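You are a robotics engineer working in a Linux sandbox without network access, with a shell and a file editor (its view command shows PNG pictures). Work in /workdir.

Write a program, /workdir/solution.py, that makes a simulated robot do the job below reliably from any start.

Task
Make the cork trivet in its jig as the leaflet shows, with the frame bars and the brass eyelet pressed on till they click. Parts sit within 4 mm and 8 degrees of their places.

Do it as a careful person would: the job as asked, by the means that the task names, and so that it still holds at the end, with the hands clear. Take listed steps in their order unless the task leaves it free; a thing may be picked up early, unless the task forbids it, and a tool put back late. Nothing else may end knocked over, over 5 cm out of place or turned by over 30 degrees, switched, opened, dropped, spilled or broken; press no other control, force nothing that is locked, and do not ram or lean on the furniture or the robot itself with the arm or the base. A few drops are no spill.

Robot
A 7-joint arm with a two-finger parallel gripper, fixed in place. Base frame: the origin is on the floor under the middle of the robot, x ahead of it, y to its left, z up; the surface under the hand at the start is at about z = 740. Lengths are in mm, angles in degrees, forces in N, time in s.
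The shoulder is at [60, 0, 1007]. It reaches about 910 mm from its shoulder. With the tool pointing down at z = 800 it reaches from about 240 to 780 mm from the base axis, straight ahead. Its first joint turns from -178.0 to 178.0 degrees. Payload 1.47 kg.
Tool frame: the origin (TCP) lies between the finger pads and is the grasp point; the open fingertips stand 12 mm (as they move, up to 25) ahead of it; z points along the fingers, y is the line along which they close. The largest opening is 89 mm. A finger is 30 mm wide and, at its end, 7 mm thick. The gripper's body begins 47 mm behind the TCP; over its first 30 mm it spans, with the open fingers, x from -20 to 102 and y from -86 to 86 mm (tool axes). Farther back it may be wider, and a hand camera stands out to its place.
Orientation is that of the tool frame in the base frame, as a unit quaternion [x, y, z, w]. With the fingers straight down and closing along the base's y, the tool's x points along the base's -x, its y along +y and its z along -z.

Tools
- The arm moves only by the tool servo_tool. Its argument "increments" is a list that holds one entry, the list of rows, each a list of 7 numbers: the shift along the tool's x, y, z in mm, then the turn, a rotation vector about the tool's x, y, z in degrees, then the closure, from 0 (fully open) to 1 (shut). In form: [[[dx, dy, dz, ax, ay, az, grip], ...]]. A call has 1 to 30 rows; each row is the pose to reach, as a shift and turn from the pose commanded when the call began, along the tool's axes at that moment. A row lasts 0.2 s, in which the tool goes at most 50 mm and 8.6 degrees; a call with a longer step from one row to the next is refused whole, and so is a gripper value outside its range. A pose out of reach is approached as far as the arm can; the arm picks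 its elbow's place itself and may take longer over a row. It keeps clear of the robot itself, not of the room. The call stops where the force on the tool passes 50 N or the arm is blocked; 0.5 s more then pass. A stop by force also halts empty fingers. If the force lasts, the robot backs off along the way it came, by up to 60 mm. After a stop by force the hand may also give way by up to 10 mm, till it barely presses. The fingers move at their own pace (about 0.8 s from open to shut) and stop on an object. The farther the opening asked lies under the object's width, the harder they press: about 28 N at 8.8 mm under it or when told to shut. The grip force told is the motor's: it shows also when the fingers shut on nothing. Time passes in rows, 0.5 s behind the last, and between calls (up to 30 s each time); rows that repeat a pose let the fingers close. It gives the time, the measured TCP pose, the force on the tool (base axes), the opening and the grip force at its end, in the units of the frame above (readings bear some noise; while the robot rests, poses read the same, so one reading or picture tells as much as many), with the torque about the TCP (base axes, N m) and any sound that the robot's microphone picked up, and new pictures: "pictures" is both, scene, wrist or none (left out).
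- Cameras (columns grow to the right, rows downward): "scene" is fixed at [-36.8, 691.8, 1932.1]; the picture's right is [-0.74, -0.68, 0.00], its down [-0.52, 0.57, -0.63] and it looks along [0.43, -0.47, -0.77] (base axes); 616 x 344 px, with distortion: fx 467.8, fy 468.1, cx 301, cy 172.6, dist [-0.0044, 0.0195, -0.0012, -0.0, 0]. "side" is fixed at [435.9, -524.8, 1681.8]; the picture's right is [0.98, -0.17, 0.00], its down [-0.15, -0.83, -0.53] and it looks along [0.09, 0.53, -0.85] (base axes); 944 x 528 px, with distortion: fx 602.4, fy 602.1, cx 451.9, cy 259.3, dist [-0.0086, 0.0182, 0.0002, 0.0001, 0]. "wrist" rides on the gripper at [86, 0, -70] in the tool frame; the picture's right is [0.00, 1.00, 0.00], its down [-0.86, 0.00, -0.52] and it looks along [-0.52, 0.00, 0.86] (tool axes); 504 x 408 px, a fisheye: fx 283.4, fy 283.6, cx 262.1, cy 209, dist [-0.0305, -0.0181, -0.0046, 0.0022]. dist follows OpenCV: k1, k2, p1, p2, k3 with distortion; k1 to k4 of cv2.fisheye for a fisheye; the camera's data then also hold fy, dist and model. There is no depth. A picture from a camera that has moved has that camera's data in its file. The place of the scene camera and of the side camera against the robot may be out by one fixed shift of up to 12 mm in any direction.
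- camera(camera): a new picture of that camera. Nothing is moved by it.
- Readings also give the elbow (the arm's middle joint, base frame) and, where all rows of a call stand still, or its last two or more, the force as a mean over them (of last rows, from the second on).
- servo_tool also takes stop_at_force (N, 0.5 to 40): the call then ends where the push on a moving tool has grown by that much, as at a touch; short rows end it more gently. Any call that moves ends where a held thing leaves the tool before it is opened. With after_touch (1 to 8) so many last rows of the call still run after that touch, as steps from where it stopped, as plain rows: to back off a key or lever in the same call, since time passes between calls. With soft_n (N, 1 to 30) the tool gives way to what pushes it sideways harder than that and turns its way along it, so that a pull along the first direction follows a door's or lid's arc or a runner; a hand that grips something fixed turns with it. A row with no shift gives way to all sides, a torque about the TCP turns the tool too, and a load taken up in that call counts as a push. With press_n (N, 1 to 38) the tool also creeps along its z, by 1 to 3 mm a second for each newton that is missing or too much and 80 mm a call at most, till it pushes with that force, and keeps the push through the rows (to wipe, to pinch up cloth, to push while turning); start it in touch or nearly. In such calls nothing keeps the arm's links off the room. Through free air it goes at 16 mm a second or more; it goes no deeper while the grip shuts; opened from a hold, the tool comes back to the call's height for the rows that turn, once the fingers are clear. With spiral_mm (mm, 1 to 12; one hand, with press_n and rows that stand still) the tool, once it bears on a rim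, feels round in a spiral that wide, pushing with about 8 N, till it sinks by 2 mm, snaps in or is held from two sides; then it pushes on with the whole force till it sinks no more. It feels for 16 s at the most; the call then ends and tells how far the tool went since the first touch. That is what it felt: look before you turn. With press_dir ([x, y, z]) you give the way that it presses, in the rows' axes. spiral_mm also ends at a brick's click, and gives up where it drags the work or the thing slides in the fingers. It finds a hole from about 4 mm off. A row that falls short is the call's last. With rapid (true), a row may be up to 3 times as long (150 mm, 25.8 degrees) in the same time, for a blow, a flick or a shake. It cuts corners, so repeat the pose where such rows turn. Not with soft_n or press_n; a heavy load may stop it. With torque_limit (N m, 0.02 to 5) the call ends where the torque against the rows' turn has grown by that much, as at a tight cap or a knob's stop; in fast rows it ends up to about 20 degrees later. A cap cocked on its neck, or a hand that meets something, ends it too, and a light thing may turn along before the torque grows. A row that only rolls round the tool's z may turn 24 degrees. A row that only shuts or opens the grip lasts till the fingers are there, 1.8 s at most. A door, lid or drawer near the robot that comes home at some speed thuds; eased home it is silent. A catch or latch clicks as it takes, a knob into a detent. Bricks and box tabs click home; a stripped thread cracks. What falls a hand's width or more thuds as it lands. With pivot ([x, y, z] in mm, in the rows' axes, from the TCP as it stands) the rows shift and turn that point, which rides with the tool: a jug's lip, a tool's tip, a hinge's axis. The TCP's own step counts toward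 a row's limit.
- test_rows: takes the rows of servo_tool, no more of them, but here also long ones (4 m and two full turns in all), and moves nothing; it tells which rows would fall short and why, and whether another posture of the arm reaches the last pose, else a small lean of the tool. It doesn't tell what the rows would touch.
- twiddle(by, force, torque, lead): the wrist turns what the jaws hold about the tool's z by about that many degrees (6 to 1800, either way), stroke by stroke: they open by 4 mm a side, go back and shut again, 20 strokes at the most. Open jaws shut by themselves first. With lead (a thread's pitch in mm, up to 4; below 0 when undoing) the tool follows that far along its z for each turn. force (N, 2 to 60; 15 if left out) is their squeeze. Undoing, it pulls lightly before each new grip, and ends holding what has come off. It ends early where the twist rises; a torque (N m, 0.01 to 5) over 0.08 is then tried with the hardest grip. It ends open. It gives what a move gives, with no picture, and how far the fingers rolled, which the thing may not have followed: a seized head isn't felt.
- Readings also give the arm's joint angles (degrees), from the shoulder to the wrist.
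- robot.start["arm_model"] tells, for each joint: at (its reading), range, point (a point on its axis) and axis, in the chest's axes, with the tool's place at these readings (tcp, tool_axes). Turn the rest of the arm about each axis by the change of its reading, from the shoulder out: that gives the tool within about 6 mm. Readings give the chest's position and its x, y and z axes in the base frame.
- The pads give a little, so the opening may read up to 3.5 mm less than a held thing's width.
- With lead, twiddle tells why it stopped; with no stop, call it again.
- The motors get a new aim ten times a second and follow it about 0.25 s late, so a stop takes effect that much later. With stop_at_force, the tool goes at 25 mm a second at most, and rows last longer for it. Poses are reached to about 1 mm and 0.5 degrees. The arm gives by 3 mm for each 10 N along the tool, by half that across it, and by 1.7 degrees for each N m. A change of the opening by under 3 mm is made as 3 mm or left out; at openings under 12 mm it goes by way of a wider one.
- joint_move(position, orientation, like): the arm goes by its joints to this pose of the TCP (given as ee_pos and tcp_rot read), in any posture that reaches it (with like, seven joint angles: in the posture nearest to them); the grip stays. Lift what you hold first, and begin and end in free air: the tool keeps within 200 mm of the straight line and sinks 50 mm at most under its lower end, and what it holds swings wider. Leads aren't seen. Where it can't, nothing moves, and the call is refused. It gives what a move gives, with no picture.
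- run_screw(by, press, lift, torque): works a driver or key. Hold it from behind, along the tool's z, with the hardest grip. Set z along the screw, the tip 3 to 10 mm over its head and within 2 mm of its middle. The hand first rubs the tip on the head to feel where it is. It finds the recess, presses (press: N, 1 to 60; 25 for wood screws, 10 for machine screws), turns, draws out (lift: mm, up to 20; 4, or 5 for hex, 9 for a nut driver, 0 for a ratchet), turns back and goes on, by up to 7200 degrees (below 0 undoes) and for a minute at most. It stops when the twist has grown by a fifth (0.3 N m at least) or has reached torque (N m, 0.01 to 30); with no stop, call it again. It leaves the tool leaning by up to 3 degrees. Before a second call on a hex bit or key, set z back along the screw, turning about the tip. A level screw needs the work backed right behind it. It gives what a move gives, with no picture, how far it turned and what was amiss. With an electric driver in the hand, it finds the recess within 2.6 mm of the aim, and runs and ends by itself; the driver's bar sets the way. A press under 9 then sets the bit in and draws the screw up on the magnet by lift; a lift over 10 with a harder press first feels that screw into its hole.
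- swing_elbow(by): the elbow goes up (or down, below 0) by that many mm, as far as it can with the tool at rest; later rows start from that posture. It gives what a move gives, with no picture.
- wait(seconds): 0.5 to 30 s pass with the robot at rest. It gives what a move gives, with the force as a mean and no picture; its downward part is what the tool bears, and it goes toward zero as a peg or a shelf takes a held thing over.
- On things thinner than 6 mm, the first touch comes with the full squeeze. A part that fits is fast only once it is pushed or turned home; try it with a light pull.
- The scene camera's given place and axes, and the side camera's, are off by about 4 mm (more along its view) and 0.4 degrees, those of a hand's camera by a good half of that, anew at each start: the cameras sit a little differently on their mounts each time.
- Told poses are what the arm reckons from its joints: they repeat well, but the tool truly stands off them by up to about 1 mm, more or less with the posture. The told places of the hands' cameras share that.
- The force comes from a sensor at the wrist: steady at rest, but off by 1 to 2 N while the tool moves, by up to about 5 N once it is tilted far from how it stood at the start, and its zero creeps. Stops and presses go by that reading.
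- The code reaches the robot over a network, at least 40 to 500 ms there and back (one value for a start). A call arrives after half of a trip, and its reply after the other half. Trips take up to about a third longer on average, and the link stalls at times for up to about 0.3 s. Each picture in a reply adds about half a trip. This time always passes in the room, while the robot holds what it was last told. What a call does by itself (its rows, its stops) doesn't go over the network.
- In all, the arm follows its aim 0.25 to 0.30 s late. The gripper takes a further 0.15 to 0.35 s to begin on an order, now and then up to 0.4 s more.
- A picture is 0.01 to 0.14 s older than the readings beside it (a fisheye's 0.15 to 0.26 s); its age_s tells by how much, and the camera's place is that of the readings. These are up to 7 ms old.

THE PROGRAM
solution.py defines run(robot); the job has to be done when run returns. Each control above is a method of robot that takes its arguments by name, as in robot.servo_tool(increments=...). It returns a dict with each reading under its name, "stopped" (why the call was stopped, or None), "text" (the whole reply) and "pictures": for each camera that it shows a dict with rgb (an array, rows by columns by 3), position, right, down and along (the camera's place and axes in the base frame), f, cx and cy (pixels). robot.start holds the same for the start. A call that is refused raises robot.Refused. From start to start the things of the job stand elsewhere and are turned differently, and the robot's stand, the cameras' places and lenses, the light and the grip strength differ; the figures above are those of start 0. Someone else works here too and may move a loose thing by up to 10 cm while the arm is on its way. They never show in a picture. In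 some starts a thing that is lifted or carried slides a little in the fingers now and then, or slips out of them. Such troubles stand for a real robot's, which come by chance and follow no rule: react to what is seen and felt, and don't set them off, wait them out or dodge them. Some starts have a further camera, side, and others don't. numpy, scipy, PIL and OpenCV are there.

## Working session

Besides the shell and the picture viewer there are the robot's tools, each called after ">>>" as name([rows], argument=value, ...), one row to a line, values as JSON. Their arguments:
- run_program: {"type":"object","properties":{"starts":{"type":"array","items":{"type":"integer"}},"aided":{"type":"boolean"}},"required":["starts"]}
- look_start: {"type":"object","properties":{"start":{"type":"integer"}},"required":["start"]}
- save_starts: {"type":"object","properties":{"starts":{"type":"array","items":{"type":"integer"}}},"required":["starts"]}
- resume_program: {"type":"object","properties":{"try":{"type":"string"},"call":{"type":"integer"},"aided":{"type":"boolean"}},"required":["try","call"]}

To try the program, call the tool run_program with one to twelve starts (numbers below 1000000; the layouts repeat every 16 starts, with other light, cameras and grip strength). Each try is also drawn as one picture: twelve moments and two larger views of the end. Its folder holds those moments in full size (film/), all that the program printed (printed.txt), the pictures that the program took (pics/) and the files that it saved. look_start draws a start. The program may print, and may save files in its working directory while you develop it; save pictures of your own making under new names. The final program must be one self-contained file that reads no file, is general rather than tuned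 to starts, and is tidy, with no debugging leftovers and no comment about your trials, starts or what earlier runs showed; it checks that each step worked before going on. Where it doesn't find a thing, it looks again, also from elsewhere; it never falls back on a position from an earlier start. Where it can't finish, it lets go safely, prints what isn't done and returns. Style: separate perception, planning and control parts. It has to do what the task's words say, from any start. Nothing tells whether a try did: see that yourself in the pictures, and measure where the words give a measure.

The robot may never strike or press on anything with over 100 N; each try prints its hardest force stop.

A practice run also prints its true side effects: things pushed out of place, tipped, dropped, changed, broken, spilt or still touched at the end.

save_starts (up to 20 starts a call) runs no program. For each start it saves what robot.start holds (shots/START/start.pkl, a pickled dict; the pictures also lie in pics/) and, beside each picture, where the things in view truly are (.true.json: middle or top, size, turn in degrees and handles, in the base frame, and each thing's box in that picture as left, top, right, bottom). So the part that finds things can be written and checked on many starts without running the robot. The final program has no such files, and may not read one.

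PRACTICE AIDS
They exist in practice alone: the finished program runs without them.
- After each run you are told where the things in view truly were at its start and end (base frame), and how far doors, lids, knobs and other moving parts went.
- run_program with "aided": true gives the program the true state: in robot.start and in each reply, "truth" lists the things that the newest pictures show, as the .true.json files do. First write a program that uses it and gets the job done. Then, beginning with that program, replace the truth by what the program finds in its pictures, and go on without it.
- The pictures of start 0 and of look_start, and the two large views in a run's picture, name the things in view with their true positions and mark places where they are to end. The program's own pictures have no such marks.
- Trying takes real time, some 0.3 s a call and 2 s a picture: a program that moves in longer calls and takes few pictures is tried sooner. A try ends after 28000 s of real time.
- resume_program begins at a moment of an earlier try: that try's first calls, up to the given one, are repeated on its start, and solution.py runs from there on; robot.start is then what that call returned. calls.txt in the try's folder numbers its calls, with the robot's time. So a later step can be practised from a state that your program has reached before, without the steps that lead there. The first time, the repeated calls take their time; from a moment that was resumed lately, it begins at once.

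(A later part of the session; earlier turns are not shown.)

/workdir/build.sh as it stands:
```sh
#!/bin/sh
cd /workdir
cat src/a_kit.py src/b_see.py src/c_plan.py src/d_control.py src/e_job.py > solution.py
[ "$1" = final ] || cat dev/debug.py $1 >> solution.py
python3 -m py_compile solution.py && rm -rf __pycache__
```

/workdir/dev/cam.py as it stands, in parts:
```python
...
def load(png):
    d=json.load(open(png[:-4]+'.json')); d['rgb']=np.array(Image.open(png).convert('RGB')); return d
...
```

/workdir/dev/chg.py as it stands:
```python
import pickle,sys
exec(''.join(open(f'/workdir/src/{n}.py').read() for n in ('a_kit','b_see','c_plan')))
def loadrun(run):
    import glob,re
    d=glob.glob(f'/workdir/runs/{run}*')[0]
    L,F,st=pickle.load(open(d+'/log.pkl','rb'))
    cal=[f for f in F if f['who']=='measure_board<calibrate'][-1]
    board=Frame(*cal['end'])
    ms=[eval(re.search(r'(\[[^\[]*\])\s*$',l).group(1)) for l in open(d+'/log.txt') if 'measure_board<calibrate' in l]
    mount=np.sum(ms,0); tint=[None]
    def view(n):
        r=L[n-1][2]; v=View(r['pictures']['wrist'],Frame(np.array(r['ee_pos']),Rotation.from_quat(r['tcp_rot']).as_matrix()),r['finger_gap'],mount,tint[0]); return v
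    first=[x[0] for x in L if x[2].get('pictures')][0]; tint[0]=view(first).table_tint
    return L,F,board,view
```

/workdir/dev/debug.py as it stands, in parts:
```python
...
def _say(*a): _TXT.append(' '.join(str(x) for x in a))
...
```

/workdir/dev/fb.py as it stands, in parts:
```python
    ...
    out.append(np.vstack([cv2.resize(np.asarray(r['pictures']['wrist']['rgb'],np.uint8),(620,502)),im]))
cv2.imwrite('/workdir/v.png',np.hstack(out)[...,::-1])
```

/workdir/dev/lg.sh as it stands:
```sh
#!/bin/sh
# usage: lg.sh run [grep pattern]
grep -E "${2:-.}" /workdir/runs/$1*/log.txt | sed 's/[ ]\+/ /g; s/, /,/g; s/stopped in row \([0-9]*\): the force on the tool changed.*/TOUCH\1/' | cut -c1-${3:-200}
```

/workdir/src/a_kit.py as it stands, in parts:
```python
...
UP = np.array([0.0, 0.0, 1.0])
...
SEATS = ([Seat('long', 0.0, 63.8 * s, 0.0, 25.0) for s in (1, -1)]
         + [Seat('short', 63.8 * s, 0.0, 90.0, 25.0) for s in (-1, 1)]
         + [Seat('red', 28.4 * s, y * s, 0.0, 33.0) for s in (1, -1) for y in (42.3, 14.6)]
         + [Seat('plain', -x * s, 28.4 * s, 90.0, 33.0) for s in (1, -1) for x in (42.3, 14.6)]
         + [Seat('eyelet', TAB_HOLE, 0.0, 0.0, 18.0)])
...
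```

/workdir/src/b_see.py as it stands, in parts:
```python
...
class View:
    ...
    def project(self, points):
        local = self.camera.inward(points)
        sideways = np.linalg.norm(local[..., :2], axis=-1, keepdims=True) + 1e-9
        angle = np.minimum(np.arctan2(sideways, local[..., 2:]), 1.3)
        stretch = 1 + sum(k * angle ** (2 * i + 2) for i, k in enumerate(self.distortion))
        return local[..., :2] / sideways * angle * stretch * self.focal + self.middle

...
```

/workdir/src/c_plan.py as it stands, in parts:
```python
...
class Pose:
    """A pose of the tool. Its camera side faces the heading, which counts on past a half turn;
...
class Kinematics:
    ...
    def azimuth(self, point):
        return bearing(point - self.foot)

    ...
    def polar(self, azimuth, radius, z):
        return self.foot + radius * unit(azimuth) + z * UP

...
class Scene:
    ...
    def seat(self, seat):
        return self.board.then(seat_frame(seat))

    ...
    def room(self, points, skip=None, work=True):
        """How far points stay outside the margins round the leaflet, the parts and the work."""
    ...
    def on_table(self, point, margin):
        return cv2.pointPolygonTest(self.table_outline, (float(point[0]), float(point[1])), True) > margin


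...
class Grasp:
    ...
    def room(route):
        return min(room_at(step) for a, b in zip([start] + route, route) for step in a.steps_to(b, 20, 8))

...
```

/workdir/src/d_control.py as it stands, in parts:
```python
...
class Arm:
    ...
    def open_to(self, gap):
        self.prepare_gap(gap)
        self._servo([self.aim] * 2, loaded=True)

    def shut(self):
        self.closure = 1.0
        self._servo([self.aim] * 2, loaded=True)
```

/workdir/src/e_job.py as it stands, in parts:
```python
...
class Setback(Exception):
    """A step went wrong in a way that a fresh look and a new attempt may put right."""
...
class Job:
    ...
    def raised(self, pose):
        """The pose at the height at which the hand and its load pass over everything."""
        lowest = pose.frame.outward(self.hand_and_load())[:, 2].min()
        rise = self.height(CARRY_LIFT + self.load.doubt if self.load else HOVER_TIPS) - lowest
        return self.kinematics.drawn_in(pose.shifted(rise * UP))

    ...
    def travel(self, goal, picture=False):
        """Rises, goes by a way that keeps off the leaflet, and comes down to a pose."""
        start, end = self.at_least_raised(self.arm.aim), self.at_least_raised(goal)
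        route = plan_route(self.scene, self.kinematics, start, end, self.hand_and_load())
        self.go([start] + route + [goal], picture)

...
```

```bash
cd /workdir && cat > dev/expE.py <<'EOF'

# ---- experiment: the eyelet alone, let fall at a tilt
SEATS[:]=SEATS[-1:]
_line0=Job.line_up; _N=[0]
def _line(self,seat):
    rng=np.random.default_rng(int(abs(self.arm.robot.start['ee_pos'][0]*100))+_N[0])
    if _N[0]<5:
        _N[0]+=1
        spots=[self.kinematics.polar(self.work_azimuth+o,r,self.scene.table_z) for o in range(-40,41,4) for r in range(440,660,20)]
        spots=[s for s in spots if self.scene.on_table(s,130)]
        spots.sort(key=lambda s:-min(self.scene.room(s[None]+5*UP),70)+rng.uniform(0,25))
        spot=spots[0]; az=self.kinematics.azimuth(spot)
        self.travel(self.raised(Pose(spot,az+rng.uniform(-40,40),rng.uniform(50,75))))
        self.arm.open_to(self.arm.gap+10); self.arm.shut()
        _say('      DROP',seat.kind,spot.round().tolist()); raise Setback('dropped '+seat.kind)
    return _line0(self,seat)
Job.line_up=_line
EOF
./build.sh dev/expE.py; sh dev/lg.sh 014_start46 . 170 | grep -n -B8 -A22 SETBACK | cut -d- -f2- | head -50
```

```text
211 t 532.1 feel_down<touch_height<feels_seated [594.9,-102.7,797.6] [-100.7,-0.2,-0.0] F [-0.3,-0.3,0.3] g 0.0 J [-26,18,44,78] TOUCH13
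212 t 536.6 travel<look_from<inspect [561.5,-82.7,890.4] [-9.5,15.0,-0.3] F [-0.2,-0.1,-0.3] g 88.8 J [-18,2,30,-1] PIC 
213 t 538.8 travel<look_from<look_closely [504.8,-105.4,818.3] [-15.1,-0.0,0.0] F [-0.3,-0.3,0.1] g 60.8 J [-19,6,39,-3] PIC 
 FIT measure_part<part_as_it_lies eyelet d [-0.31,-1.19,0.0] [0.0,0.0,-0.55] sup 0.91 at [504.9,-106.9,749.0] 44.5 
214 t 540.5 travel<pick<take [504.6,-106.9,806.8] [-15.6,0.1,0.0] F [-0.3,-0.3,0.3] g 42.8 J [-19,7,37,-3] 
215 t 543.8 feel_down<pick<take [505.2,-106.9,775.2] [-15.6,0.1,0.0] F [-0.3,-0.4,0.3] g 42.8 J [-17,10,32,-5] 
216 t 545.8 shut<grip<pick [505.2,-106.9,775.2] [-15.6,0.1,0.0] F [-0.3,-0.3,0.2] g 22.8 J [-17,10,32,-5] 
217 t 547.4 travel<look_from<line_up [533.1,-132.2,820.2] [-14.3,0.1,0.1] F [-0.2,-0.3,0.3] g 0.0 J [-19,8,41,-7] PIC stopped in row 5: the held thing left the tool; the 
262: !!! SETBACK a move was cut short (stopped in row 5: the held thing left the tool; the commanded pose is now the measured one)
218 t 548.4 free_the_hand<recover<assemble [532.9,-132.2,819.8] [-14.3,0.1,0.1] F [-0.3,-0.3,0.0] g 0.0 J [-19,8,41,-7] 
219 t 551.8 travel<stand_back<recover [445.1,-107.8,1100.3] [-14.3,0.1,0.1] F [-0.3,-0.3,0.0] g 0.0 J [-17,-4,84,3] 
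220 t 553.1 take_posture<stand_back<recover [445.2,-107.7,1099.8] [-15.7,0.1,0.0] F [-0.2,-0.2,0.1] g 0.0 J [0,0,84,0] 
221 t 554.1 take_posture<stand_back<recover [454.8,-65.0,1100.1] [-9.2,0.1,0.1] F [-0.3,-0.1,0.1] g 0.0 J [2,1,84,-1] 
222 t 557.8 travel<look_from<look_down [453.4,-399.1,1050.3] [-45.4,31.0,0.0] F [0.1,0.1,-0.6] g 88.8 J [-20,-3,33,2] PIC 
223 t 561.6 travel<look_from<look_down [612.5,-91.4,1050.1] [-9.3,30.8,-0.1] F [-0.1,-0.1,-0.3] g 88.8 J [-2,0,33,0] PIC 
224 t 565.3 travel<look_from<look_down [560.8,250.9,1049.9] [26.4,31.0,-0.1] F [0.0,-0.1,0.1] g 88.8 J [15,2,33,-1] PIC 
225 t 568.1 travel<look_from<look_down [482.5,78.9,1050.7] [10.5,19.7,0.0] F [-0.2,0.0,0.0] g 88.8 J [6,3,51,-3] PIC 
226 t 571.5 travel<look_from<look_down [434.7,-211.1,1049.6] [-29.1,20.0,-0.1] F [-0.2,0.0,-0.3] g 88.8 J [-10,-6,51,5] PIC 
 PARTS [('eyelet',504,-106,45)]
227 t 575.3 travel<look_from<look_closely [505.0,-104.7,817.9] [-14.9,-0.1,-0.1] F [-0.2,-0.1,0.0] g 60.8 J [-5,1,39,1] PIC 
 FIT measure_part<part_as_it_lies eyelet d [0.11,-2.47,0.0] [0.0,0.0,-2.23] sup 0.96 at [506.2,-107.2,749.0] 42.8 
228 t 577.5 travel<pick<take [506.9,-107.2,807.2] [-16.9,0.0,-0.1] F [-0.3,-0.2,0.1] g 42.8 J [-5,2,37,2] 
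229 t 580.7 feel_down<pick<take [506.7,-106.9,775.5] [-16.9,0.0,-0.1] F [-0.1,-0.3,0.1] g 42.8 J [-4,2,32,2] 
230 t 582.4 shut<grip<pick [506.7,-106.9,775.5] [-17.2,0.0,-0.1] F [-0.1,-0.3,0.0] g 22.8 J [-5,2,32,2] 
231 t 585.3 travel<look_from<line_up [606.5,-196.9,820.6] [-11.1,0.1,-0.1] F [-0.3,-0.2,-0.4] g 22.8 J [-5,4,49,-11] PIC 
 FIT measure_part<measure_held eyelet d [-0.5,1.07,0.0] [0.0,0.0,0.0] sup 0.45 at [605.0,-196.5,794.1] 48.9 
 FIT measure_board<line_up d [-0.05,-0.02,0.0] [0.0,0.0,0.05] sup 0.88 at [625.2,-93.6,740.3] -100.7 
232 t 587.0 insert<fill<next_step [607.0,-196.7,788.6] [-10.6,0.2,0.4] F [-0.3,-0.2,-0.2] g 22.8 J [-5,4,45,-12] 
233 t 589.1 feel_down<insert<fill [607.4,-196.9,783.0] [-10.6,0.2,0.4] F [-0.3,-0.2,-0.1] g 22.8 J [-5,4,45,-12] TOUCH5
234 t 590.2 rub_to<insert<fill [607.6,-197.2,780.7] [-10.6,-0.0,0.3] F [-3.6,0.3,1.2] g 22.8 J [-5,4,45,-12] 
235 t 591.1 feel_down<insert<fill [607.6,-197.5,779.3] [-10.6,-0.0,0.3] F [-3.3,-0.2,0.5] g 22.8 J [-5,4,45,-12] 
```

>>> run_program(starts=[2,19], aided=true)

```text
start 2: the program ran to its end; ended at 638 s after 210 calls; force stops 0; side effects: none; picture: runs/015_start2/film.png
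truly, at the start (base frame, mm): red stained cork middle [517.0, -214.0, 752.0], turned -83.0 degrees; red stained cork middle [621.0, -316.0, 752.0], turned -108.0 degrees; red stained cork middle [688.0, -319.0, 752.0], turned -83.0 degrees; red stained cork middle [748.0, -234.0, 752.0], turned -75.0 degrees; plain cork middle [563.0, -382.0, 752.0], turned -83.0 degrees; plain cork middle [486.0, -142.0, 752.0], turned -80.0 degrees; plain cork middle [621.0, -236.0, 752.0], turned -83.0 degrees; plain cork middle [757.0, -327.0, 752.0], turned -92.0 degrees; long frame bar middle [596.0, 108.0, 748.0], turned -7.0 degrees; short frame bar middle [728.0, 232.0, 748.0], turned 73.0 degrees; long frame bar middle [462.0, 377.0, 748.0], turned 25.0 degrees; short frame bar middle [471.0, -1.0, 748.0], turned -34.0 degrees; brass eyelet middle [453.0, 225.0, 748.0], turned 80.0 degrees; trivet board middle [636.0, -46.0, 751.0], turned -88.0 degrees
truly, at the end (base frame, mm): red stained cork middle [517.0, -214.0, 752.0], turned -83.0 degrees; red stained cork middle [621.0, -316.0, 752.0], turned -108.0 degrees; red stained cork middle [688.0, -319.0, 752.0], turned -83.0 degrees; red stained cork middle [748.0, -234.0, 752.0], turned -75.0 degrees; plain cork middle [563.0, -382.0, 752.0], turned -83.0 degrees; plain cork middle [486.0, -142.0, 752.0], turned -80.0 degrees; plain cork middle [621.0, -236.0, 752.0], turned -83.0 degrees; plain cork middle [757.0, -327.0, 752.0], turned -92.0 degrees; long frame bar middle [596.0, 108.0, 748.0], turned -7.0 degrees; short frame bar middle [728.0, 232.0, 748.0], turned 73.0 degrees; long frame bar middle [462.0, 377.0, 748.0], turned 25.0 degrees; short frame bar middle [471.0, -1.0, 748.0], turned -34.0 degrees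; brass eyelet middle [460.0, 272.0, 751.0], turned -56.0 degrees
setback 30 dropped eyelet
setback 45 the eyelet is not between the fingers
setback 66 the eyelet is not where it was seen
setback 83 the eyelet is not between the fingers
setback 98 the eyelet is not between the fingers
setback 118 the eyelet is not where it was seen
setback 133 the eyelet is not between the fingers
setback 148 the eyelet is not between the fingers
setback 159 the eyelet is not where it was seen
setback 170 the eyelet is not where it was seen
setback 186 the eyelet is not between the fingers
setback 206 the eyelet is not where it was seen
Stopped: the eyelet is not where it was seen.
Not fitted: eyelet.

start 19: the program ran to its end; ended at 878 s after 276 calls; force stops 0; side effects: none; picture: runs/015_start19/film.png
truly, at the start (base frame, mm): red stained cork middle [485.0, -29.0, 752.0], turned -57.0 degrees; red stained cork middle [651.0, -208.0, 752.0], turned -62.0 degrees; red stained cork middle [716.0, -193.0, 752.0], turned -89.0 degrees; red stained cork middle [808.0, -44.0, 752.0], turned -112.0 degrees; plain cork middle [550.0, -248.0, 752.0], turned -56.0 degrees; plain cork middle [636.0, -123.0, 752.0], turned -102.0 degrees; plain cork middle [700.0, -86.0, 752.0], turned -73.0 degrees; plain cork middle [887.0, -51.0, 752.0], turned -80.0 degrees; long frame bar middle [410.0, 131.0, 748.0], turned -45.0 degrees; short frame bar middle [576.0, 456.0, 748.0], turned 105.0 degrees; long frame bar middle [657.0, 277.0, 748.0], turned -129.0 degrees; short frame bar middle [771.0, 173.0, 748.0], turned -162.0 degrees; brass eyelet middle [553.0, 220.0, 748.0], turned 125.0 degrees; trivet board middle [653.0, 85.0, 751.0], turned -86.0 degrees
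truly, at the end (base frame, mm): red stained cork middle [485.0, -29.0, 752.0], turned -57.0 degrees; red stained cork middle [651.0, -208.0, 752.0], turned -62.0 degrees; red stained cork middle [716.0, -193.0, 752.0], turned -89.0 degrees; red stained cork middle [808.0, -44.0, 752.0], turned -112.0 degrees; plain cork middle [550.0, -248.0, 752.0], turned -56.0 degrees; plain cork middle [636.0, -123.0, 752.0], turned -102.0 degrees; plain cork middle [700.0, -86.0, 752.0], turned -73.0 degrees; plain cork middle [887.0, -51.0, 752.0], turned -80.0 degrees; long frame bar middle [410.0, 131.0, 748.0], turned -45.0 degrees; short frame bar middle [576.0, 456.0, 748.0], turned 105.0 degrees; long frame bar middle [657.0, 277.0, 748.0], turned -129.0 degrees; short frame bar middle [771.0, 173.0, 748.0], turned -162.0 degrees; brass eyelet middle [660.0, 9.0, 750.0], turned -180.0 degrees; trivet board middle [654.0, 85.0, 751.0], turned -86.0 degrees
setback 30 dropped eyelet
setback 50 the eyelet is not where it was seen
setback 82 dropped eyelet
setback 98 dropped eyelet
setback 119 the eyelet is not where it was seen
setback 139 the eyelet is not where it was seen
setback 169 dropped eyelet
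setback 189 the eyelet is not where it was seen
setback 220 dropped eyelet
The trivet is made.
```

```bash
cd /workdir && sh dev/lg.sh 015_start2 . 170 | grep -v -E 'look_down|stand_back' | sed -n '25,110p' | sed 's/J \[[^]]*\]//'
```

```text
 PARTS [('long',462,377,24),('long',596,109,172),('short',728,233,164),('short',472,-1,56),('plain',758,-327,88),('red',748,-233,104),('plain',622,-237,92),('red',688,-31
 40 t 121.1 travel<look_from<look_closely [433.9,282.5,818.3] [29.8,-0.1,0.0] F [-0.3,-0.7,-0.3] g 60.8  PIC 
 FIT measure_part<part_as_it_lies eyelet d [2.17,-1.49,0.0] [0.0,0.0,-2.2] sup 0.39 at [436.2,283.1,748.8] 42.8 
 41 t 123.6 travel<look_from<look_closely [464.0,230.8,848.7] [29.8,-0.1,0.0] F [-0.2,-0.5,-0.2] g 60.8  PIC 
 FIT measure_part<part_as_it_lies eyelet d [0.35,-1.46,0.0] [0.0,0.0,-13.4] sup 0.43 at [434.9,281.9,748.8] 31.6 
 LIES ('on its side',[431.6,281.8,751.9],-10) [([433.0,280.0,751.0],143.0,90)]
 42 t 126.7 travel<pick<take [431.6,282.1,805.2] [-10.0,-0.0,0.0] F [-0.4,-0.4,-0.4] g 42.9  
 43 t 130.0 feel_down<pick<take [431.9,282.1,773.2] [-10.0,-0.0,0.0] F [-0.4,0.1,-0.2] g 42.9  
 44 t 131.7 shut<grip<pick [431.9,282.1,773.2] [-10.0,-0.0,0.0] F [-0.4,0.1,0.1] g 17.1  
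 45 t 133.5 open_to<grip<pick [431.9,282.1,773.2] [-10.0,-0.0,0.0] F [-0.5,0.0,0.0] g 42.6  
 !!! SETBACK the eyelet is not between the fingers
 46 t 135.0 free_the_hand<recover<assemble [431.9,282.2,830.2] [-10.0,-0.0,0.1] F [-0.2,-0.2,-0.2] g 42.6  
 PARTS [('long',462,377,24),('long',596,109,172),('short',728,231,164),('short',472,-1,56),('plain',758,-327,92),('red',748,-233,104),('plain',622,-237,92),('red',688,-31
 55 t 167.5 travel<look_from<look_closely [431.1,283.0,819.0] [30.0,0.1,0.1] F [-0.1,-0.3,0.0] g 60.4  PIC 
 FIT measure_part<part_as_it_lies eyelet d [4.1,2.54,0.0] [0.0,0.0,4.92] sup 0.34 at [435.7,285.2,748.8] 4.9 
 56 t 169.9 travel<look_from<look_closely [461.3,231.2,848.7] [30.0,0.1,0.1] F [-0.5,0.0,-0.5] g 60.4  PIC 
 FIT measure_part<part_as_it_lies eyelet d [6.35,-0.16,0.0] [0.0,0.0,-7.11] sup 0.34 at [438.0,282.5,748.8] -7.1 
 LIES ('on its side',[434.0,285.6,751.9],-100) [([433.0,282.0,751.0],171.0,90)]
 57 t 173.4 travel<pick<take [433.3,285.5,805.1] [79.9,-0.1,0.1] F [-0.2,0.1,0.2] g 42.6  
 58 t 176.7 feel_down<pick<take [433.3,285.4,772.8] [79.9,-0.1,0.1] F [0.0,-0.2,-0.1] g 42.6  
 59 t 178.4 shut<grip<pick [434.0,285.3,772.9] [79.9,-0.1,0.1] F [0.1,0.0,-0.2] g 23.9  
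 60 t 183.8 travel<set_down<take [442.0,290.3,817.2] [-157.9,-0.1,-0.1] F [-0.1,-0.2,-0.3] g 23.9  
 61 t 187.1 feel_down<set_down<take [442.1,290.9,772.8] [-157.9,-0.2,-0.1] F [-0.4,0.6,2.3] g 23.9  
 62 t 188.8 open_to<set_down<take [442.0,290.8,771.6] [-157.9,-0.2,-0.1] F [0.3,-0.1,-0.1] g 37.6  
 63 t 190.3 travel<set_down<take [442.5,290.3,830.2] [-157.9,0.0,0.2] F [-0.3,-0.3,-0.3] g 37.6  
 64 t 194.1 travel<look_from<look_closely [438.2,289.6,830.6] [105.7,31.1,0.1] F [-0.1,-0.8,-0.4] g 60.8  
 65 t 199.6 travel<look_from<look_closely [434.3,288.2,830.3] [22.4,58.2,-0.2] F [1.2,0.0,-0.4] g 60.8  PIC 
 FIT measure_part<part_as_it_lies eyelet d [3.13,1.42,0.0] [0.0,0.0,2.82] sup 0.23 at [444.3,293.3,748.8] 25.0 
 66 t 201.6 travel<look_from<look_closely [411.2,343.7,860.0] [22.4,58.2,-0.2] F [1.3,0.2,-0.4] g 60.8  PIC 
 FIT measure_part<part_as_it_lies eyelet d [0.0,0.0,0.0] [0.0,0.0,0.0] sup 0.0 at [441.9,290.8,748.8] 22.1 
 LIES None [([445.0,292.0,751.0],-67.0,90)]
 !!! SETBACK the eyelet is not where it was seen
 67 t 202.9 free_the_hand<recover<assemble [411.2,343.6,859.8] [22.4,58.1,-0.2] F [1.3,0.3,-0.6] g 60.8  
 69 t 206.9 free_the_hand<recover<assemble [346.5,279.6,1099.7] [22.3,58.1,-0.3] F [1.3,0.1,-0.7] g 60.8  
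 PARTS [('long',462,377,24),('long',596,109,172),('short',728,233,164),('short',472,-1,56),('plain',758,-325,88),('red',748,-233,104),('red',688,-319,92),('plain',622,-23
 78 t 238.3 travel<look_from<look_closely [444.4,290.9,818.4] [29.9,-0.1,0.1] F [-0.3,-0.1,0.3] g 60.8  PIC 
 FIT measure_part<part_as_it_lies eyelet d [1.29,2.0,0.0] [0.0,0.0,4.25] sup 0.48 at [444.9,292.7,748.8] 4.3 
 79 t 240.7 travel<look_from<look_closely [474.1,239.3,848.1] [29.9,-0.1,0.1] F [-0.2,0.5,0.1] g 60.8  PIC 
 FIT measure_part<part_as_it_lies eyelet d [1.09,0.74,0.0] [0.0,0.0,-1.45] sup 0.43 at [444.7,291.4,748.8] -1.5 
 LIES ('on its side',[443.6,294.5,751.9],-90) [([445.0,292.0,751.0],-67.0,90)]
 80 t 244.5 travel<pick<take [443.8,294.9,805.0] [89.8,0.0,-0.2] F [-0.2,0.2,-0.1] g 42.9  
 81 t 247.8 feel_down<pick<take [444.1,294.9,773.2] [89.8,0.0,-0.2] F [-0.1,0.3,-0.4] g 42.9  
 82 t 249.5 shut<grip<pick [444.3,294.4,773.0] [89.8,0.0,-0.2] F [-0.4,0.2,0.1] g 17.1  
 83 t 251.2 open_to<grip<pick [444.3,294.4,773.0] [89.8,0.0,-0.2] F [-0.4,0.4,0.1] g 42.6  
 !!! SETBACK the eyelet is not between the fingers
 84 t 252.7 free_the_hand<recover<assemble [443.9,294.1,830.4] [89.8,0.0,-0.2] F [-0.4,-0.2,-0.3] g 42.6  
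 PARTS [('long',462,377,24),('long',596,109,172),('short',728,233,164),('short',472,-1,56),('plain',758,-325,88),('red',748,-233,104),('plain',622,-237,92),('plain',564,-
 93 t 283.8 travel<look_from<look_closely [441.7,292.5,817.9] [29.8,-0.0,0.0] F [-0.1,0.1,0.2] g 60.8  PIC 
 FIT measure_part<part_as_it_lies eyelet d [3.46,1.41,0.0] [0.0,0.0,-3.81] sup 0.41 at [445.1,294.1,748.8] -3.8 
 94 t 286.3 travel<look_from<look_closely [471.9,240.5,848.0] [29.8,-0.0,0.0] F [-0.1,0.2,-0.1] g 60.8  PIC 
 FIT measure_part<part_as_it_lies eyelet d [1.78,0.0,0.0] [0.0,0.0,-1.4] sup 0.54 at [443.4,292.7,748.8] -1.4 
 LIES ('on its side',[443.5,295.1,751.9],-120) [([444.0,293.0,751.0],-91.0,90)]
 95 t 289.1 travel<pick<take [443.0,295.4,805.4] [60.2,-0.2,0.1] F [0.1,-0.1,0.2] g 42.9  
 96 t 292.4 feel_down<pick<take [443.4,295.1,772.7] [60.2,-0.4,0.1] F [-0.4,0.2,0.2] g 42.9  
 97 t 294.2 shut<grip<pick [443.7,295.2,772.9] [60.2,-0.1,0.1] F [0.3,0.2,0.3] g 17.1  
 98 t 295.9 open_to<grip<pick [443.7,295.2,773.0] [60.2,-0.1,0.1] F [0.1,0.1,0.4] g 42.6  
 !!! SETBACK the eyelet is not between the fingers
 99 t 297.4 free_the_hand<recover<assemble [443.8,295.3,829.5] [60.2,-0.1,0.1] F [-0.1,0.2,0.3] g 42.6  
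 PARTS [('long',462,377,24),('long',596,109,172),('short',728,233,164),('short',472,-1,56),('plain',758,-327,88),('red',748,-233,104),('red',688,-319,96),('plain',622,-23
108 t 329.6 travel<look_from<look_closely [441.6,297.3,819.0] [44.9,-0.1,0.1] F [0.0,0.2,0.3] g 60.4  PIC 
 FIT measure_part<part_as_it_lies eyelet d [1.24,2.95,0.0] [0.0,0.0,15.17] sup 0.34 at [442.9,299.6,748.8] 15.2 
109 t 332.0 travel<look_from<look_closely [484.1,254.4,849.3] [44.9,-0.1,0.1] F [-0.3,0.5,0.1] g 60.4  PIC 
 FIT measure_part<part_as_it_lies eyelet d [-0.06,2.34,0.0] [0.0,0.0,-3.65] sup 0.43 at [441.6,299.0,748.8] -3.6 
 LIES ('on its side',[440.2,298.0,751.9],-40) [([444.0,295.0,751.0],-119.0,90)]
110 t 336.5 travel<pick<take [440.2,297.9,805.2] [-39.8,-0.2,0.2] F [-0.1,0.3,0.1] g 42.6  
111 t 339.8 feel_down<pick<take [440.7,298.1,773.4] [-39.8,-0.2,0.2] F [-0.2,0.3,0.0] g 42.6  
112 t 342.2 shut<grip<pick [440.7,298.2,773.7] [-39.8,-0.2,0.2] F [-0.3,0.5,0.4] g 24.7  
113 t 346.4 travel<set_down<take [442.6,291.3,818.6] [36.8,-0.0,-0.1] F [0.1,0.1,-0.4] g 24.7  
114 t 349.7 feel_down<set_down<take [442.6,291.1,773.8] [37.4,-0.0,-0.1] F [-0.9,-0.1,2.4] g 24.7  
115 t 351.4 open_to<set_down<take [442.9,291.1,772.8] [37.4,-0.0,-0.1] F [-0.2,0.4,-0.1] g 39.5  
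116 t 353.1 travel<set_down<take [442.5,290.1,830.7] [37.4,-0.0,-0.1] F [0.1,0.4,-0.1] g 39.5  
117 t 356.3 travel<look_from<look_closely [435.8,286.3,830.2] [37.7,58.1,-0.2] F [1.2,0.7,-0.1] g 60.4  PIC 
 FIT measure_part<part_as_it_lies eyelet d [4.45,3.05,0.0] [0.0,0.0,3.61] sup 0.3 at [444.1,296.0,748.8] 41.1 
118 t 358.4 travel<look_from<look_closely [399.3,333.3,859.7] [37.7,58.0,-0.2] F [1.2,0.3,-0.1] g 60.4  PIC 
 FIT measure_part<part_as_it_lies eyelet d [0.0,0.0,0.0] [0.0,0.0,0.0] sup 0.0 at [442.4,290.9,748.8] 37.4 
 LIES None [([446.0,294.0,751.0],-45.0,90)]
 !!! SETBACK the eyelet is not where it was seen
119 t 359.6 free_the_hand<recover<assemble [399.4,333.3,859.7] [37.7,58.0,-0.2] F [1.3,0.4,0.0] g 60.4  
 PARTS [('long',462,377,24),('long',596,109,172),('short',728,233,164),('short',472,-1,56),('plain',758,-327,88),('red',748,-233,104),('plain',622,-237,92),('red',688,-31
128 t 392.1 travel<look_from<look_closely [445.0,292.6,818.4] [29.9,-0.1,-0.1] F [-0.1,0.2,0.1] g 60.4  PIC 
 FIT measure_part<part_as_it_lies eyelet d [0.32,-0.25,0.0] [0.0,0.0,-7.02] sup 0.5 at [445.9,292.4,748.8] -7.0 
129 t 394.5 travel<look_from<look_closely [415.5,344.6,848.5] [30.0,-0.1,-0.1] F [0.0,0.5,0.0] g 60.4  PIC 
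 FIT measure_part<part_as_it_lies eyelet d [-0.54,0.65,0.0] [0.0,0.0,-0.88] sup 0.46 at [445.1,293.3,748.8] -0.9 
 LIES ('on its side',[448.6,290.8,751.9],160) [([446.0,294.0,751.0],-45.0,90)]
130 t 398.1 travel<pick<take [448.6,290.8,805.1] [-20.0,-0.1,-0.1] F [0.0,0.8,0.4] g 42.6  
131 t 401.5 feel_down<pick<take [448.5,290.6,772.3] [-20.0,-0.1,-0.1] F [0.0,0.3,0.3] g 42.6  
```

```bash
cd /workdir && cat > dev/tr.py <<'EOF'
import pickle,sys,glob
d=glob.glob(f'/workdir/runs/{sys.argv[1]}*')[0]
L,F,st=pickle.load(open(d+'/log.pkl','rb'))
last=None
for n,tag,r in L:
    t=[(t['centre'],t['yaw'],t.get('tilt')) for t in r.get('truth',[]) or [] if sys.argv[2] in t['name']]
    if r.get('pictures') and t and t!=last: print(n,r['time_s'],tag[-14:],t); last=t
EOF
python3 dev/tr.py 015_start2 eyelet | head -40; python3 dev/tr.py 015_start19 eyelet | head -70
```

```text
4 8.9 from<look_down [([453.0, 225.0, 748.0], 80.0, 0)]
35 100.5 from<look_down [([433.0, 280.0, 751.0], 143.0, 90)]
50 146.9 from<look_down [([433.0, 282.0, 751.0], 171.0, 90)]
65 199.6 m<look_closely [([445.0, 292.0, 751.0], -67.0, 90)]
88 263.3 from<look_down [([444.0, 293.0, 751.0], -91.0, 90)]
103 308.3 from<look_down [([444.0, 295.0, 751.0], -119.0, 90)]
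117 356.3 m<look_closely [([446.0, 294.0, 751.0], -45.0, 90)]
138 416.8 from<look_down [([447.0, 291.0, 751.0], -19.0, 90)]
153 462.9 from<look_down [([445.0, 290.0, 751.0], -41.0, 90)]
191 582.9 from<look_down [([447.0, 288.0, 751.0], -21.0, 90)]
205 627.3 m<look_closely [([460.0, 272.0, 751.0], -56.0, 90)]
4 11.3 from<look_down [([553.0, 220.0, 748.0], 125.0, 0)]
35 106.7 from<look_down [([416.0, 492.0, 750.0], 58.0, 59)]
49 152.0 m<look_closely [([425.0, 481.0, 750.0], 88.0, 59)]
70 220.6 from<look_down [([420.0, 475.0, 749.0], 58.0, 0)]
87 273.4 from<look_down [([482.0, 256.0, 749.0], 53.0, 0)]
103 324.6 from<look_down [([549.0, 325.0, 750.0], 2.0, 59)]
118 376.3 m<look_closely [([540.0, 331.0, 750.0], 82.0, 59)]
138 440.6 m<look_closely [([538.0, 334.0, 750.0], 120.0, 59)]
158 505.8 from<look_down [([533.0, 329.0, 749.0], 115.0, 0)]
174 557.9 from<look_down [([443.0, 373.0, 750.0], 104.0, 59)]
188 602.0 m<look_closely [([451.0, 377.0, 750.0], 78.0, 59)]
209 670.4 from<look_down [([447.0, 372.0, 749.0], 57.0, 0)]
225 722.0 from<look_down [([464.0, 314.0, 748.0], 15.0, 180)]
239 771.4 from<look_down [([464.0, 311.0, 750.0], -104.0, 59)]
253 821.0 from<look_down [([452.0, 304.0, 749.0], -123.0, 0)]
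262 853.4 k_from<line_up [([658.0, 9.0, 793.0], -179.0, 0)]
273 872.3 k_from<inspect [([660.0, 9.0, 750.0], -180.0, 0)]
```

```bash
cd /workdir && cat > dev/vey3.py <<'EOF'
exec(open('/workdir/dev/chg.py').read())
import re
rows=[]
for run in sys.argv[1:]:
    L,F,board,view=loadrun(run)
    tiles=[]
    for n,tag,r in L:
        if r.get('pictures') and 'look_closely' in tag:
            t=[t for t in r.get('truth',[]) if 'eyelet' in t['name']]
            v=view(n); im=np.asarray(r['pictures']['wrist']['rgb'],np.uint8)
            if not t: continue
            c=v.project(np.array(t[0]['centre'],float)).round().astype(int)
            p=cv2.copyMakeBorder(im,50,50,50,50,0)[c[1]+5:c[1]+95,c[0]+5:c[0]+95]
            p=cv2.resize(p,(180,180),interpolation=cv2.INTER_CUBIC).copy()
            cv2.putText(p,f"{n} t{t[0]['tilt']}",(2,12),0,.45,(255,255,255),1); tiles.append(p)
    tiles+= [np.zeros((180,180,3),np.uint8)]*(-len(tiles)%10)
    rows+=[np.hstack(tiles[i:i+10]) for i in range(0,len(tiles),10)]
cv2.imwrite('/workdir/v.png',np.vstack(rows)[...,::-1])
EOF
python3 dev/vey3.py 015_start2 015_start19; sh dev/lg.sh 015_start19 'LIES|SETB|shut<grip|set_down' 150 | sed 's/J \[[^]]*\]//' | head -60
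```

```text
 27 t 83.8 shut<grip<pick [553.3,220.3,774.9] [29.5,0.2,-0.1] F [-0.1,-0.5,-0.1] g 23.9  
 !!! SETBACK dropped eyelet
 LIES ('on its side',[413.8,490.9,751.9],20) [([416.0,492.0,750.0],58.0,59)]
 44 t 139.4 shut<grip<pick [413.5,491.4,773.3] [20.0,-0.2,0.2] F [-0.1,-0.3,0.5] g 23.9  
 45 t 142.2 travel<set_down<take [421.9,478.0,817.8] [52.7,-0.0,0.0] F [-0.2,-0.5,-0.6] g 23.9  
 46 t 145.6 feel_down<set_down<take [422.7,478.4,773.2] [52.6,-0.0,0.0] F [0.2,-0.5,1.5] g 23.9  
 47 t 147.2 open_to<set_down<take [422.3,478.3,772.1] [52.6,0.2,0.1] F [0.3,-0.4,-0.1] g 38.0  
 48 t 148.8 travel<set_down<take [421.9,478.2,830.1] [52.6,0.2,0.1] F [-0.1,-0.2,-0.2] g 38.0  
 LIES None [([425.0,481.0,750.0],88.0,59)]
 !!! SETBACK the eyelet is not where it was seen
 LIES ('on its side',[423.8,478.0,751.9],60) [([425.0,481.0,750.0],88.0,59)]
 64 t 201.6 shut<grip<pick [419.5,470.9,770.3] [60.3,58.0,-0.4] F [0.2,0.3,2.0] g 23.9  
 65 t 205.5 travel<set_down<take [432.0,490.8,813.5] [52.7,-17.8,0.1] F [0.1,-0.5,-0.1] g 23.9  
 66 t 209.0 feel_down<set_down<take [432.3,491.2,768.5] [52.7,-17.8,0.1] F [-0.1,-0.3,0.5] g 23.9  TOUCH13
 67 t 210.6 open_to<set_down<take [432.2,491.2,768.5] [52.7,-17.8,0.1] F [-0.2,-0.2,0.0] g 38.9  
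 68 t 213.2 travel<set_down<take [432.2,490.8,830.5] [52.7,0.3,0.0] F [-0.2,-0.2,-0.1] g 38.9  
 79 t 252.4 shut<grip<pick [420.4,475.8,775.1] [59.9,-0.2,-0.1] F [-0.1,-0.4,-0.3] g 22.9  
 !!! SETBACK dropped eyelet
 95 t 300.9 shut<grip<pick [482.3,255.4,774.5] [31.6,0.1,-0.1] F [-0.1,0.0,-0.2] g 23.9  
 !!! SETBACK dropped eyelet
 LIES ('on its side',[548.1,328.6,751.9],-60) [([549.0,325.0,750.0],2.0,59)]
112 t 357.6 shut<grip<pick [548.3,328.3,773.4] [120.0,-0.1,-0.1] F [-0.5,-0.5,0.1] g 24.8  
113 t 361.8 travel<set_down<take [536.5,331.0,818.5] [-160.1,0.0,0.1] F [-0.2,-0.3,-0.4] g 24.5  
114 t 365.2 feel_down<set_down<take [536.7,331.1,773.5] [-160.2,0.0,0.1] F [0.4,-0.7,1.4] g 24.5  
115 t 366.9 open_to<set_down<take [536.7,331.5,772.4] [-160.1,0.0,0.1] F [-0.2,-0.3,-0.1] g 39.2  
116 t 368.5 travel<set_down<take [536.1,331.5,830.4] [-160.1,0.0,0.1] F [-0.3,-0.1,0.2] g 39.2  
 LIES None [([540.0,331.0,750.0],82.0,59)]
 !!! SETBACK the eyelet is not where it was seen
 LIES ('on its side',[537.3,331.4,751.9],0) [([540.0,331.0,750.0],82.0,59)]
133 t 428.1 shut<grip<pick [537.6,331.3,773.0] [0.0,-0.0,0.0] F [-0.1,-0.4,0.4] g 23.9  
134 t 430.9 travel<set_down<take [536.8,331.6,817.7] [34.4,-0.1,-0.2] F [-0.5,0.0,-0.3] g 23.9  
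135 t 434.3 feel_down<set_down<take [536.9,331.8,773.0] [35.0,0.0,-0.3] F [-0.2,-0.4,1.9] g 23.9  
136 t 435.8 open_to<set_down<take [536.4,331.6,771.7] [35.0,0.0,-0.3] F [-0.2,-0.6,-0.1] g 38.0  
137 t 437.4 travel<set_down<take [536.4,331.7,830.3] [35.0,0.0,-0.3] F [-0.4,-0.5,-0.1] g 38.0  
 LIES None [([538.0,334.0,750.0],120.0,59)]
 !!! SETBACK the eyelet is not where it was seen
 LIES ('on its side',[536.2,331.9,751.9],40) [([538.0,334.0,750.0],120.0,59)]
153 t 488.6 shut<grip<pick [530.6,326.6,769.7] [39.9,57.9,0.1] F [-0.4,-0.2,-0.8] g 24.5  
154 t 492.6 travel<set_down<take [549.3,340.1,813.3] [35.0,-17.9,-0.0] F [-0.6,0.0,-0.4] g 24.5  
155 t 496.0 feel_down<set_down<take [549.3,340.7,768.7] [35.0,-17.9,-0.0] F [-0.3,0.1,0.5] g 24.5  TOUCH13
156 t 497.6 open_to<set_down<take [548.7,340.0,768.6] [35.0,-17.9,-0.0] F [-0.2,0.2,0.1] g 38.9  
157 t 500.2 travel<set_down<take [548.8,339.7,830.5] [34.8,0.2,-0.1] F [-0.4,-0.1,-0.4] g 38.9  
166 t 533.9 shut<grip<pick [532.5,329.5,775.5] [30.5,0.1,0.2] F [-0.6,-0.2,-0.3] g 23.9  
 !!! SETBACK dropped eyelet
 LIES ('on its side',[442.6,370.4,751.9],70) [([443.0,373.0,750.0],104.0,59)]
183 t 589.3 shut<grip<pick [442.3,370.8,773.0] [69.8,-0.1,0.1] F [-0.5,0.2,0.0] g 23.9  
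184 t 591.9 travel<set_down<take [449.9,374.5,818.3] [44.0,0.0,0.1] F [-0.4,0.1,-0.8] g 23.9  
185 t 595.6 feel_down<set_down<take [449.3,374.9,772.7] [44.0,0.0,0.1] F [-0.6,-0.1,-0.2] g 23.9  TOUCH13
186 t 597.2 open_to<set_down<take [449.3,374.9,772.7] [44.0,0.0,0.1] F [-0.4,0.2,-0.3] g 38.0  
187 t 598.8 travel<set_down<take [450.2,374.5,830.4] [44.0,0.0,0.1] F [-0.4,0.4,-0.3] g 38.0  
 LIES None [([451.0,377.0,750.0],78.0,59)]
 !!! SETBACK the eyelet is not where it was seen
 LIES ('on its side',[449.8,374.3,751.9],50) [([451.0,377.0,750.0],78.0,59)]
203 t 651.7 shut<grip<pick [444.7,368.0,770.0] [50.2,58.0,0.1] F [-0.5,0.0,-0.9] g 23.9  
204 t 655.7 travel<set_down<take [460.5,385.4,813.6] [43.7,-17.9,-0.1] F [-0.4,0.2,-0.5] g 23.9  
205 t 659.3 feel_down<set_down<take [460.7,385.7,768.6] [43.7,-17.9,-0.1] F [-0.5,-0.2,0.5] g 23.9  TOUCH13
206 t 661.1 open_to<set_down<take [460.7,385.7,768.6] [43.7,-17.9,-0.1] F [-0.6,0.1,-0.2] g 38.9  
207 t 663.6 travel<set_down<take [460.6,385.6,829.9] [43.8,0.1,-0.0] F [-0.6,-0.1,-0.2] g 38.9  
217 t 698.9 shut<grip<pick [446.8,372.0,774.7] [43.3,-0.0,0.0] F [-0.5,-0.4,0.1] g 23.9  
 !!! SETBACK dropped eyelet
```

View /workdir/v.png

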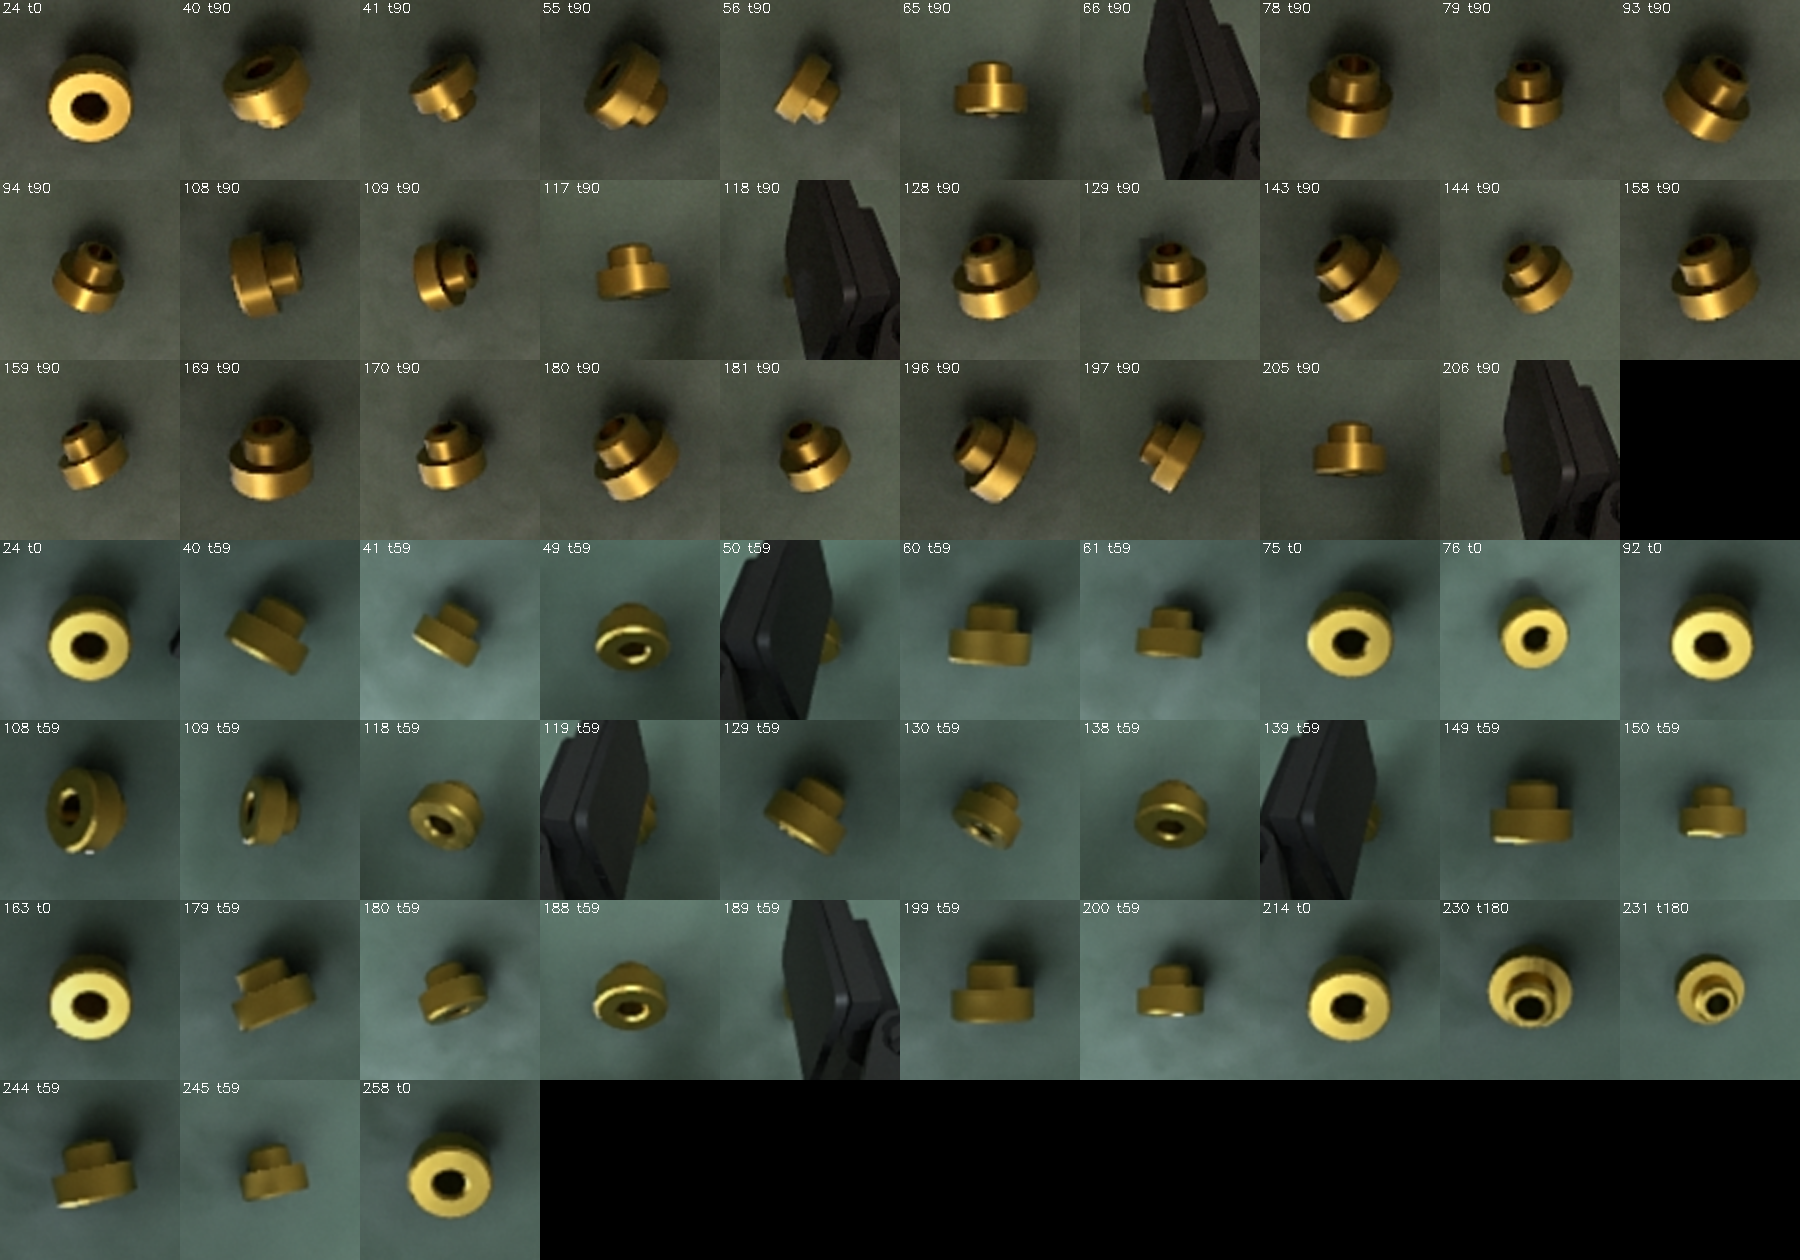

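```bash
cd /workdir && cat > dev/vey4.py <<'EOF'
exec(open('/workdir/dev/chg.py').read())
rows=[]
cols=[]
for run,ns in (('015_start2',(40,41,55,78,79,93,128)),('015_start19',(40,108,230))):
    L,F,board,view=loadrun(run)
    for n in ns:
        r=L[n-1][2]
        t=[t for t in r.get('truth',[]) if 'eyelet' in t['name']]
        v=view(n); im=np.asarray(r['pictures']['wrist']['rgb'],np.uint8)
        c=v.project(np.array(t[0]['centre'],float)).round().astype(int)
        w=np.s_[c[1]-40:c[1]+40,c[0]-40:c[0]+40]
        hue=v.tone[w]@(1,.75,0)
        g=lambda a: np.dstack([np.clip(a*255,0,255).astype(np.uint8)]*3)
        tiles=[im[w],g(hue/1.5),g(hue>.6),g(v.layers[1][w])]
        print(n,v.table_tint.round(2),np.percentile(hue,[10,50,70,80,90,97]).round(2))
        cols.append(np.vstack([cv2.resize(t,(180,180),interpolation=cv2.INTER_NEAREST) for t in tiles]))
cv2.imwrite('/workdir/v.png',np.hstack(cols)[...,::-1])
EOF
python3 dev/vey4.py
```

```text
40 [-0.08  0.18  4.52] [0.01 0.03 0.11 0.47 0.86 1.05]
41 [-0.08  0.18  4.45] [0.01 0.02 0.03 0.07 0.61 0.99]
55 [-0.08  0.18  4.41] [0.01 0.03 0.07 0.34 0.81 1.08]
78 [-0.08  0.18  4.48] [0.01 0.03 0.11 0.6  0.96 1.29]
79 [-0.08  0.18  4.46] [0.01 0.02 0.03 0.09 0.79 1.14]
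93 [-0.08  0.18  4.55] [0.01 0.03 0.11 0.56 0.97 1.26]
128 [-0.08  0.18  4.54] [0.01 0.03 0.12 0.5  0.89 1.25]
40 [-0.23  0.1   4.62] [-0.01  0.01  0.02  0.06  1.    1.13]
108 [-0.22  0.1   4.56] [-0.01  0.01  0.05  0.51  0.96  1.12]
230 [-0.23  0.1   4.66] [-0.    0.02  0.04  0.58  0.86  1.18]
```

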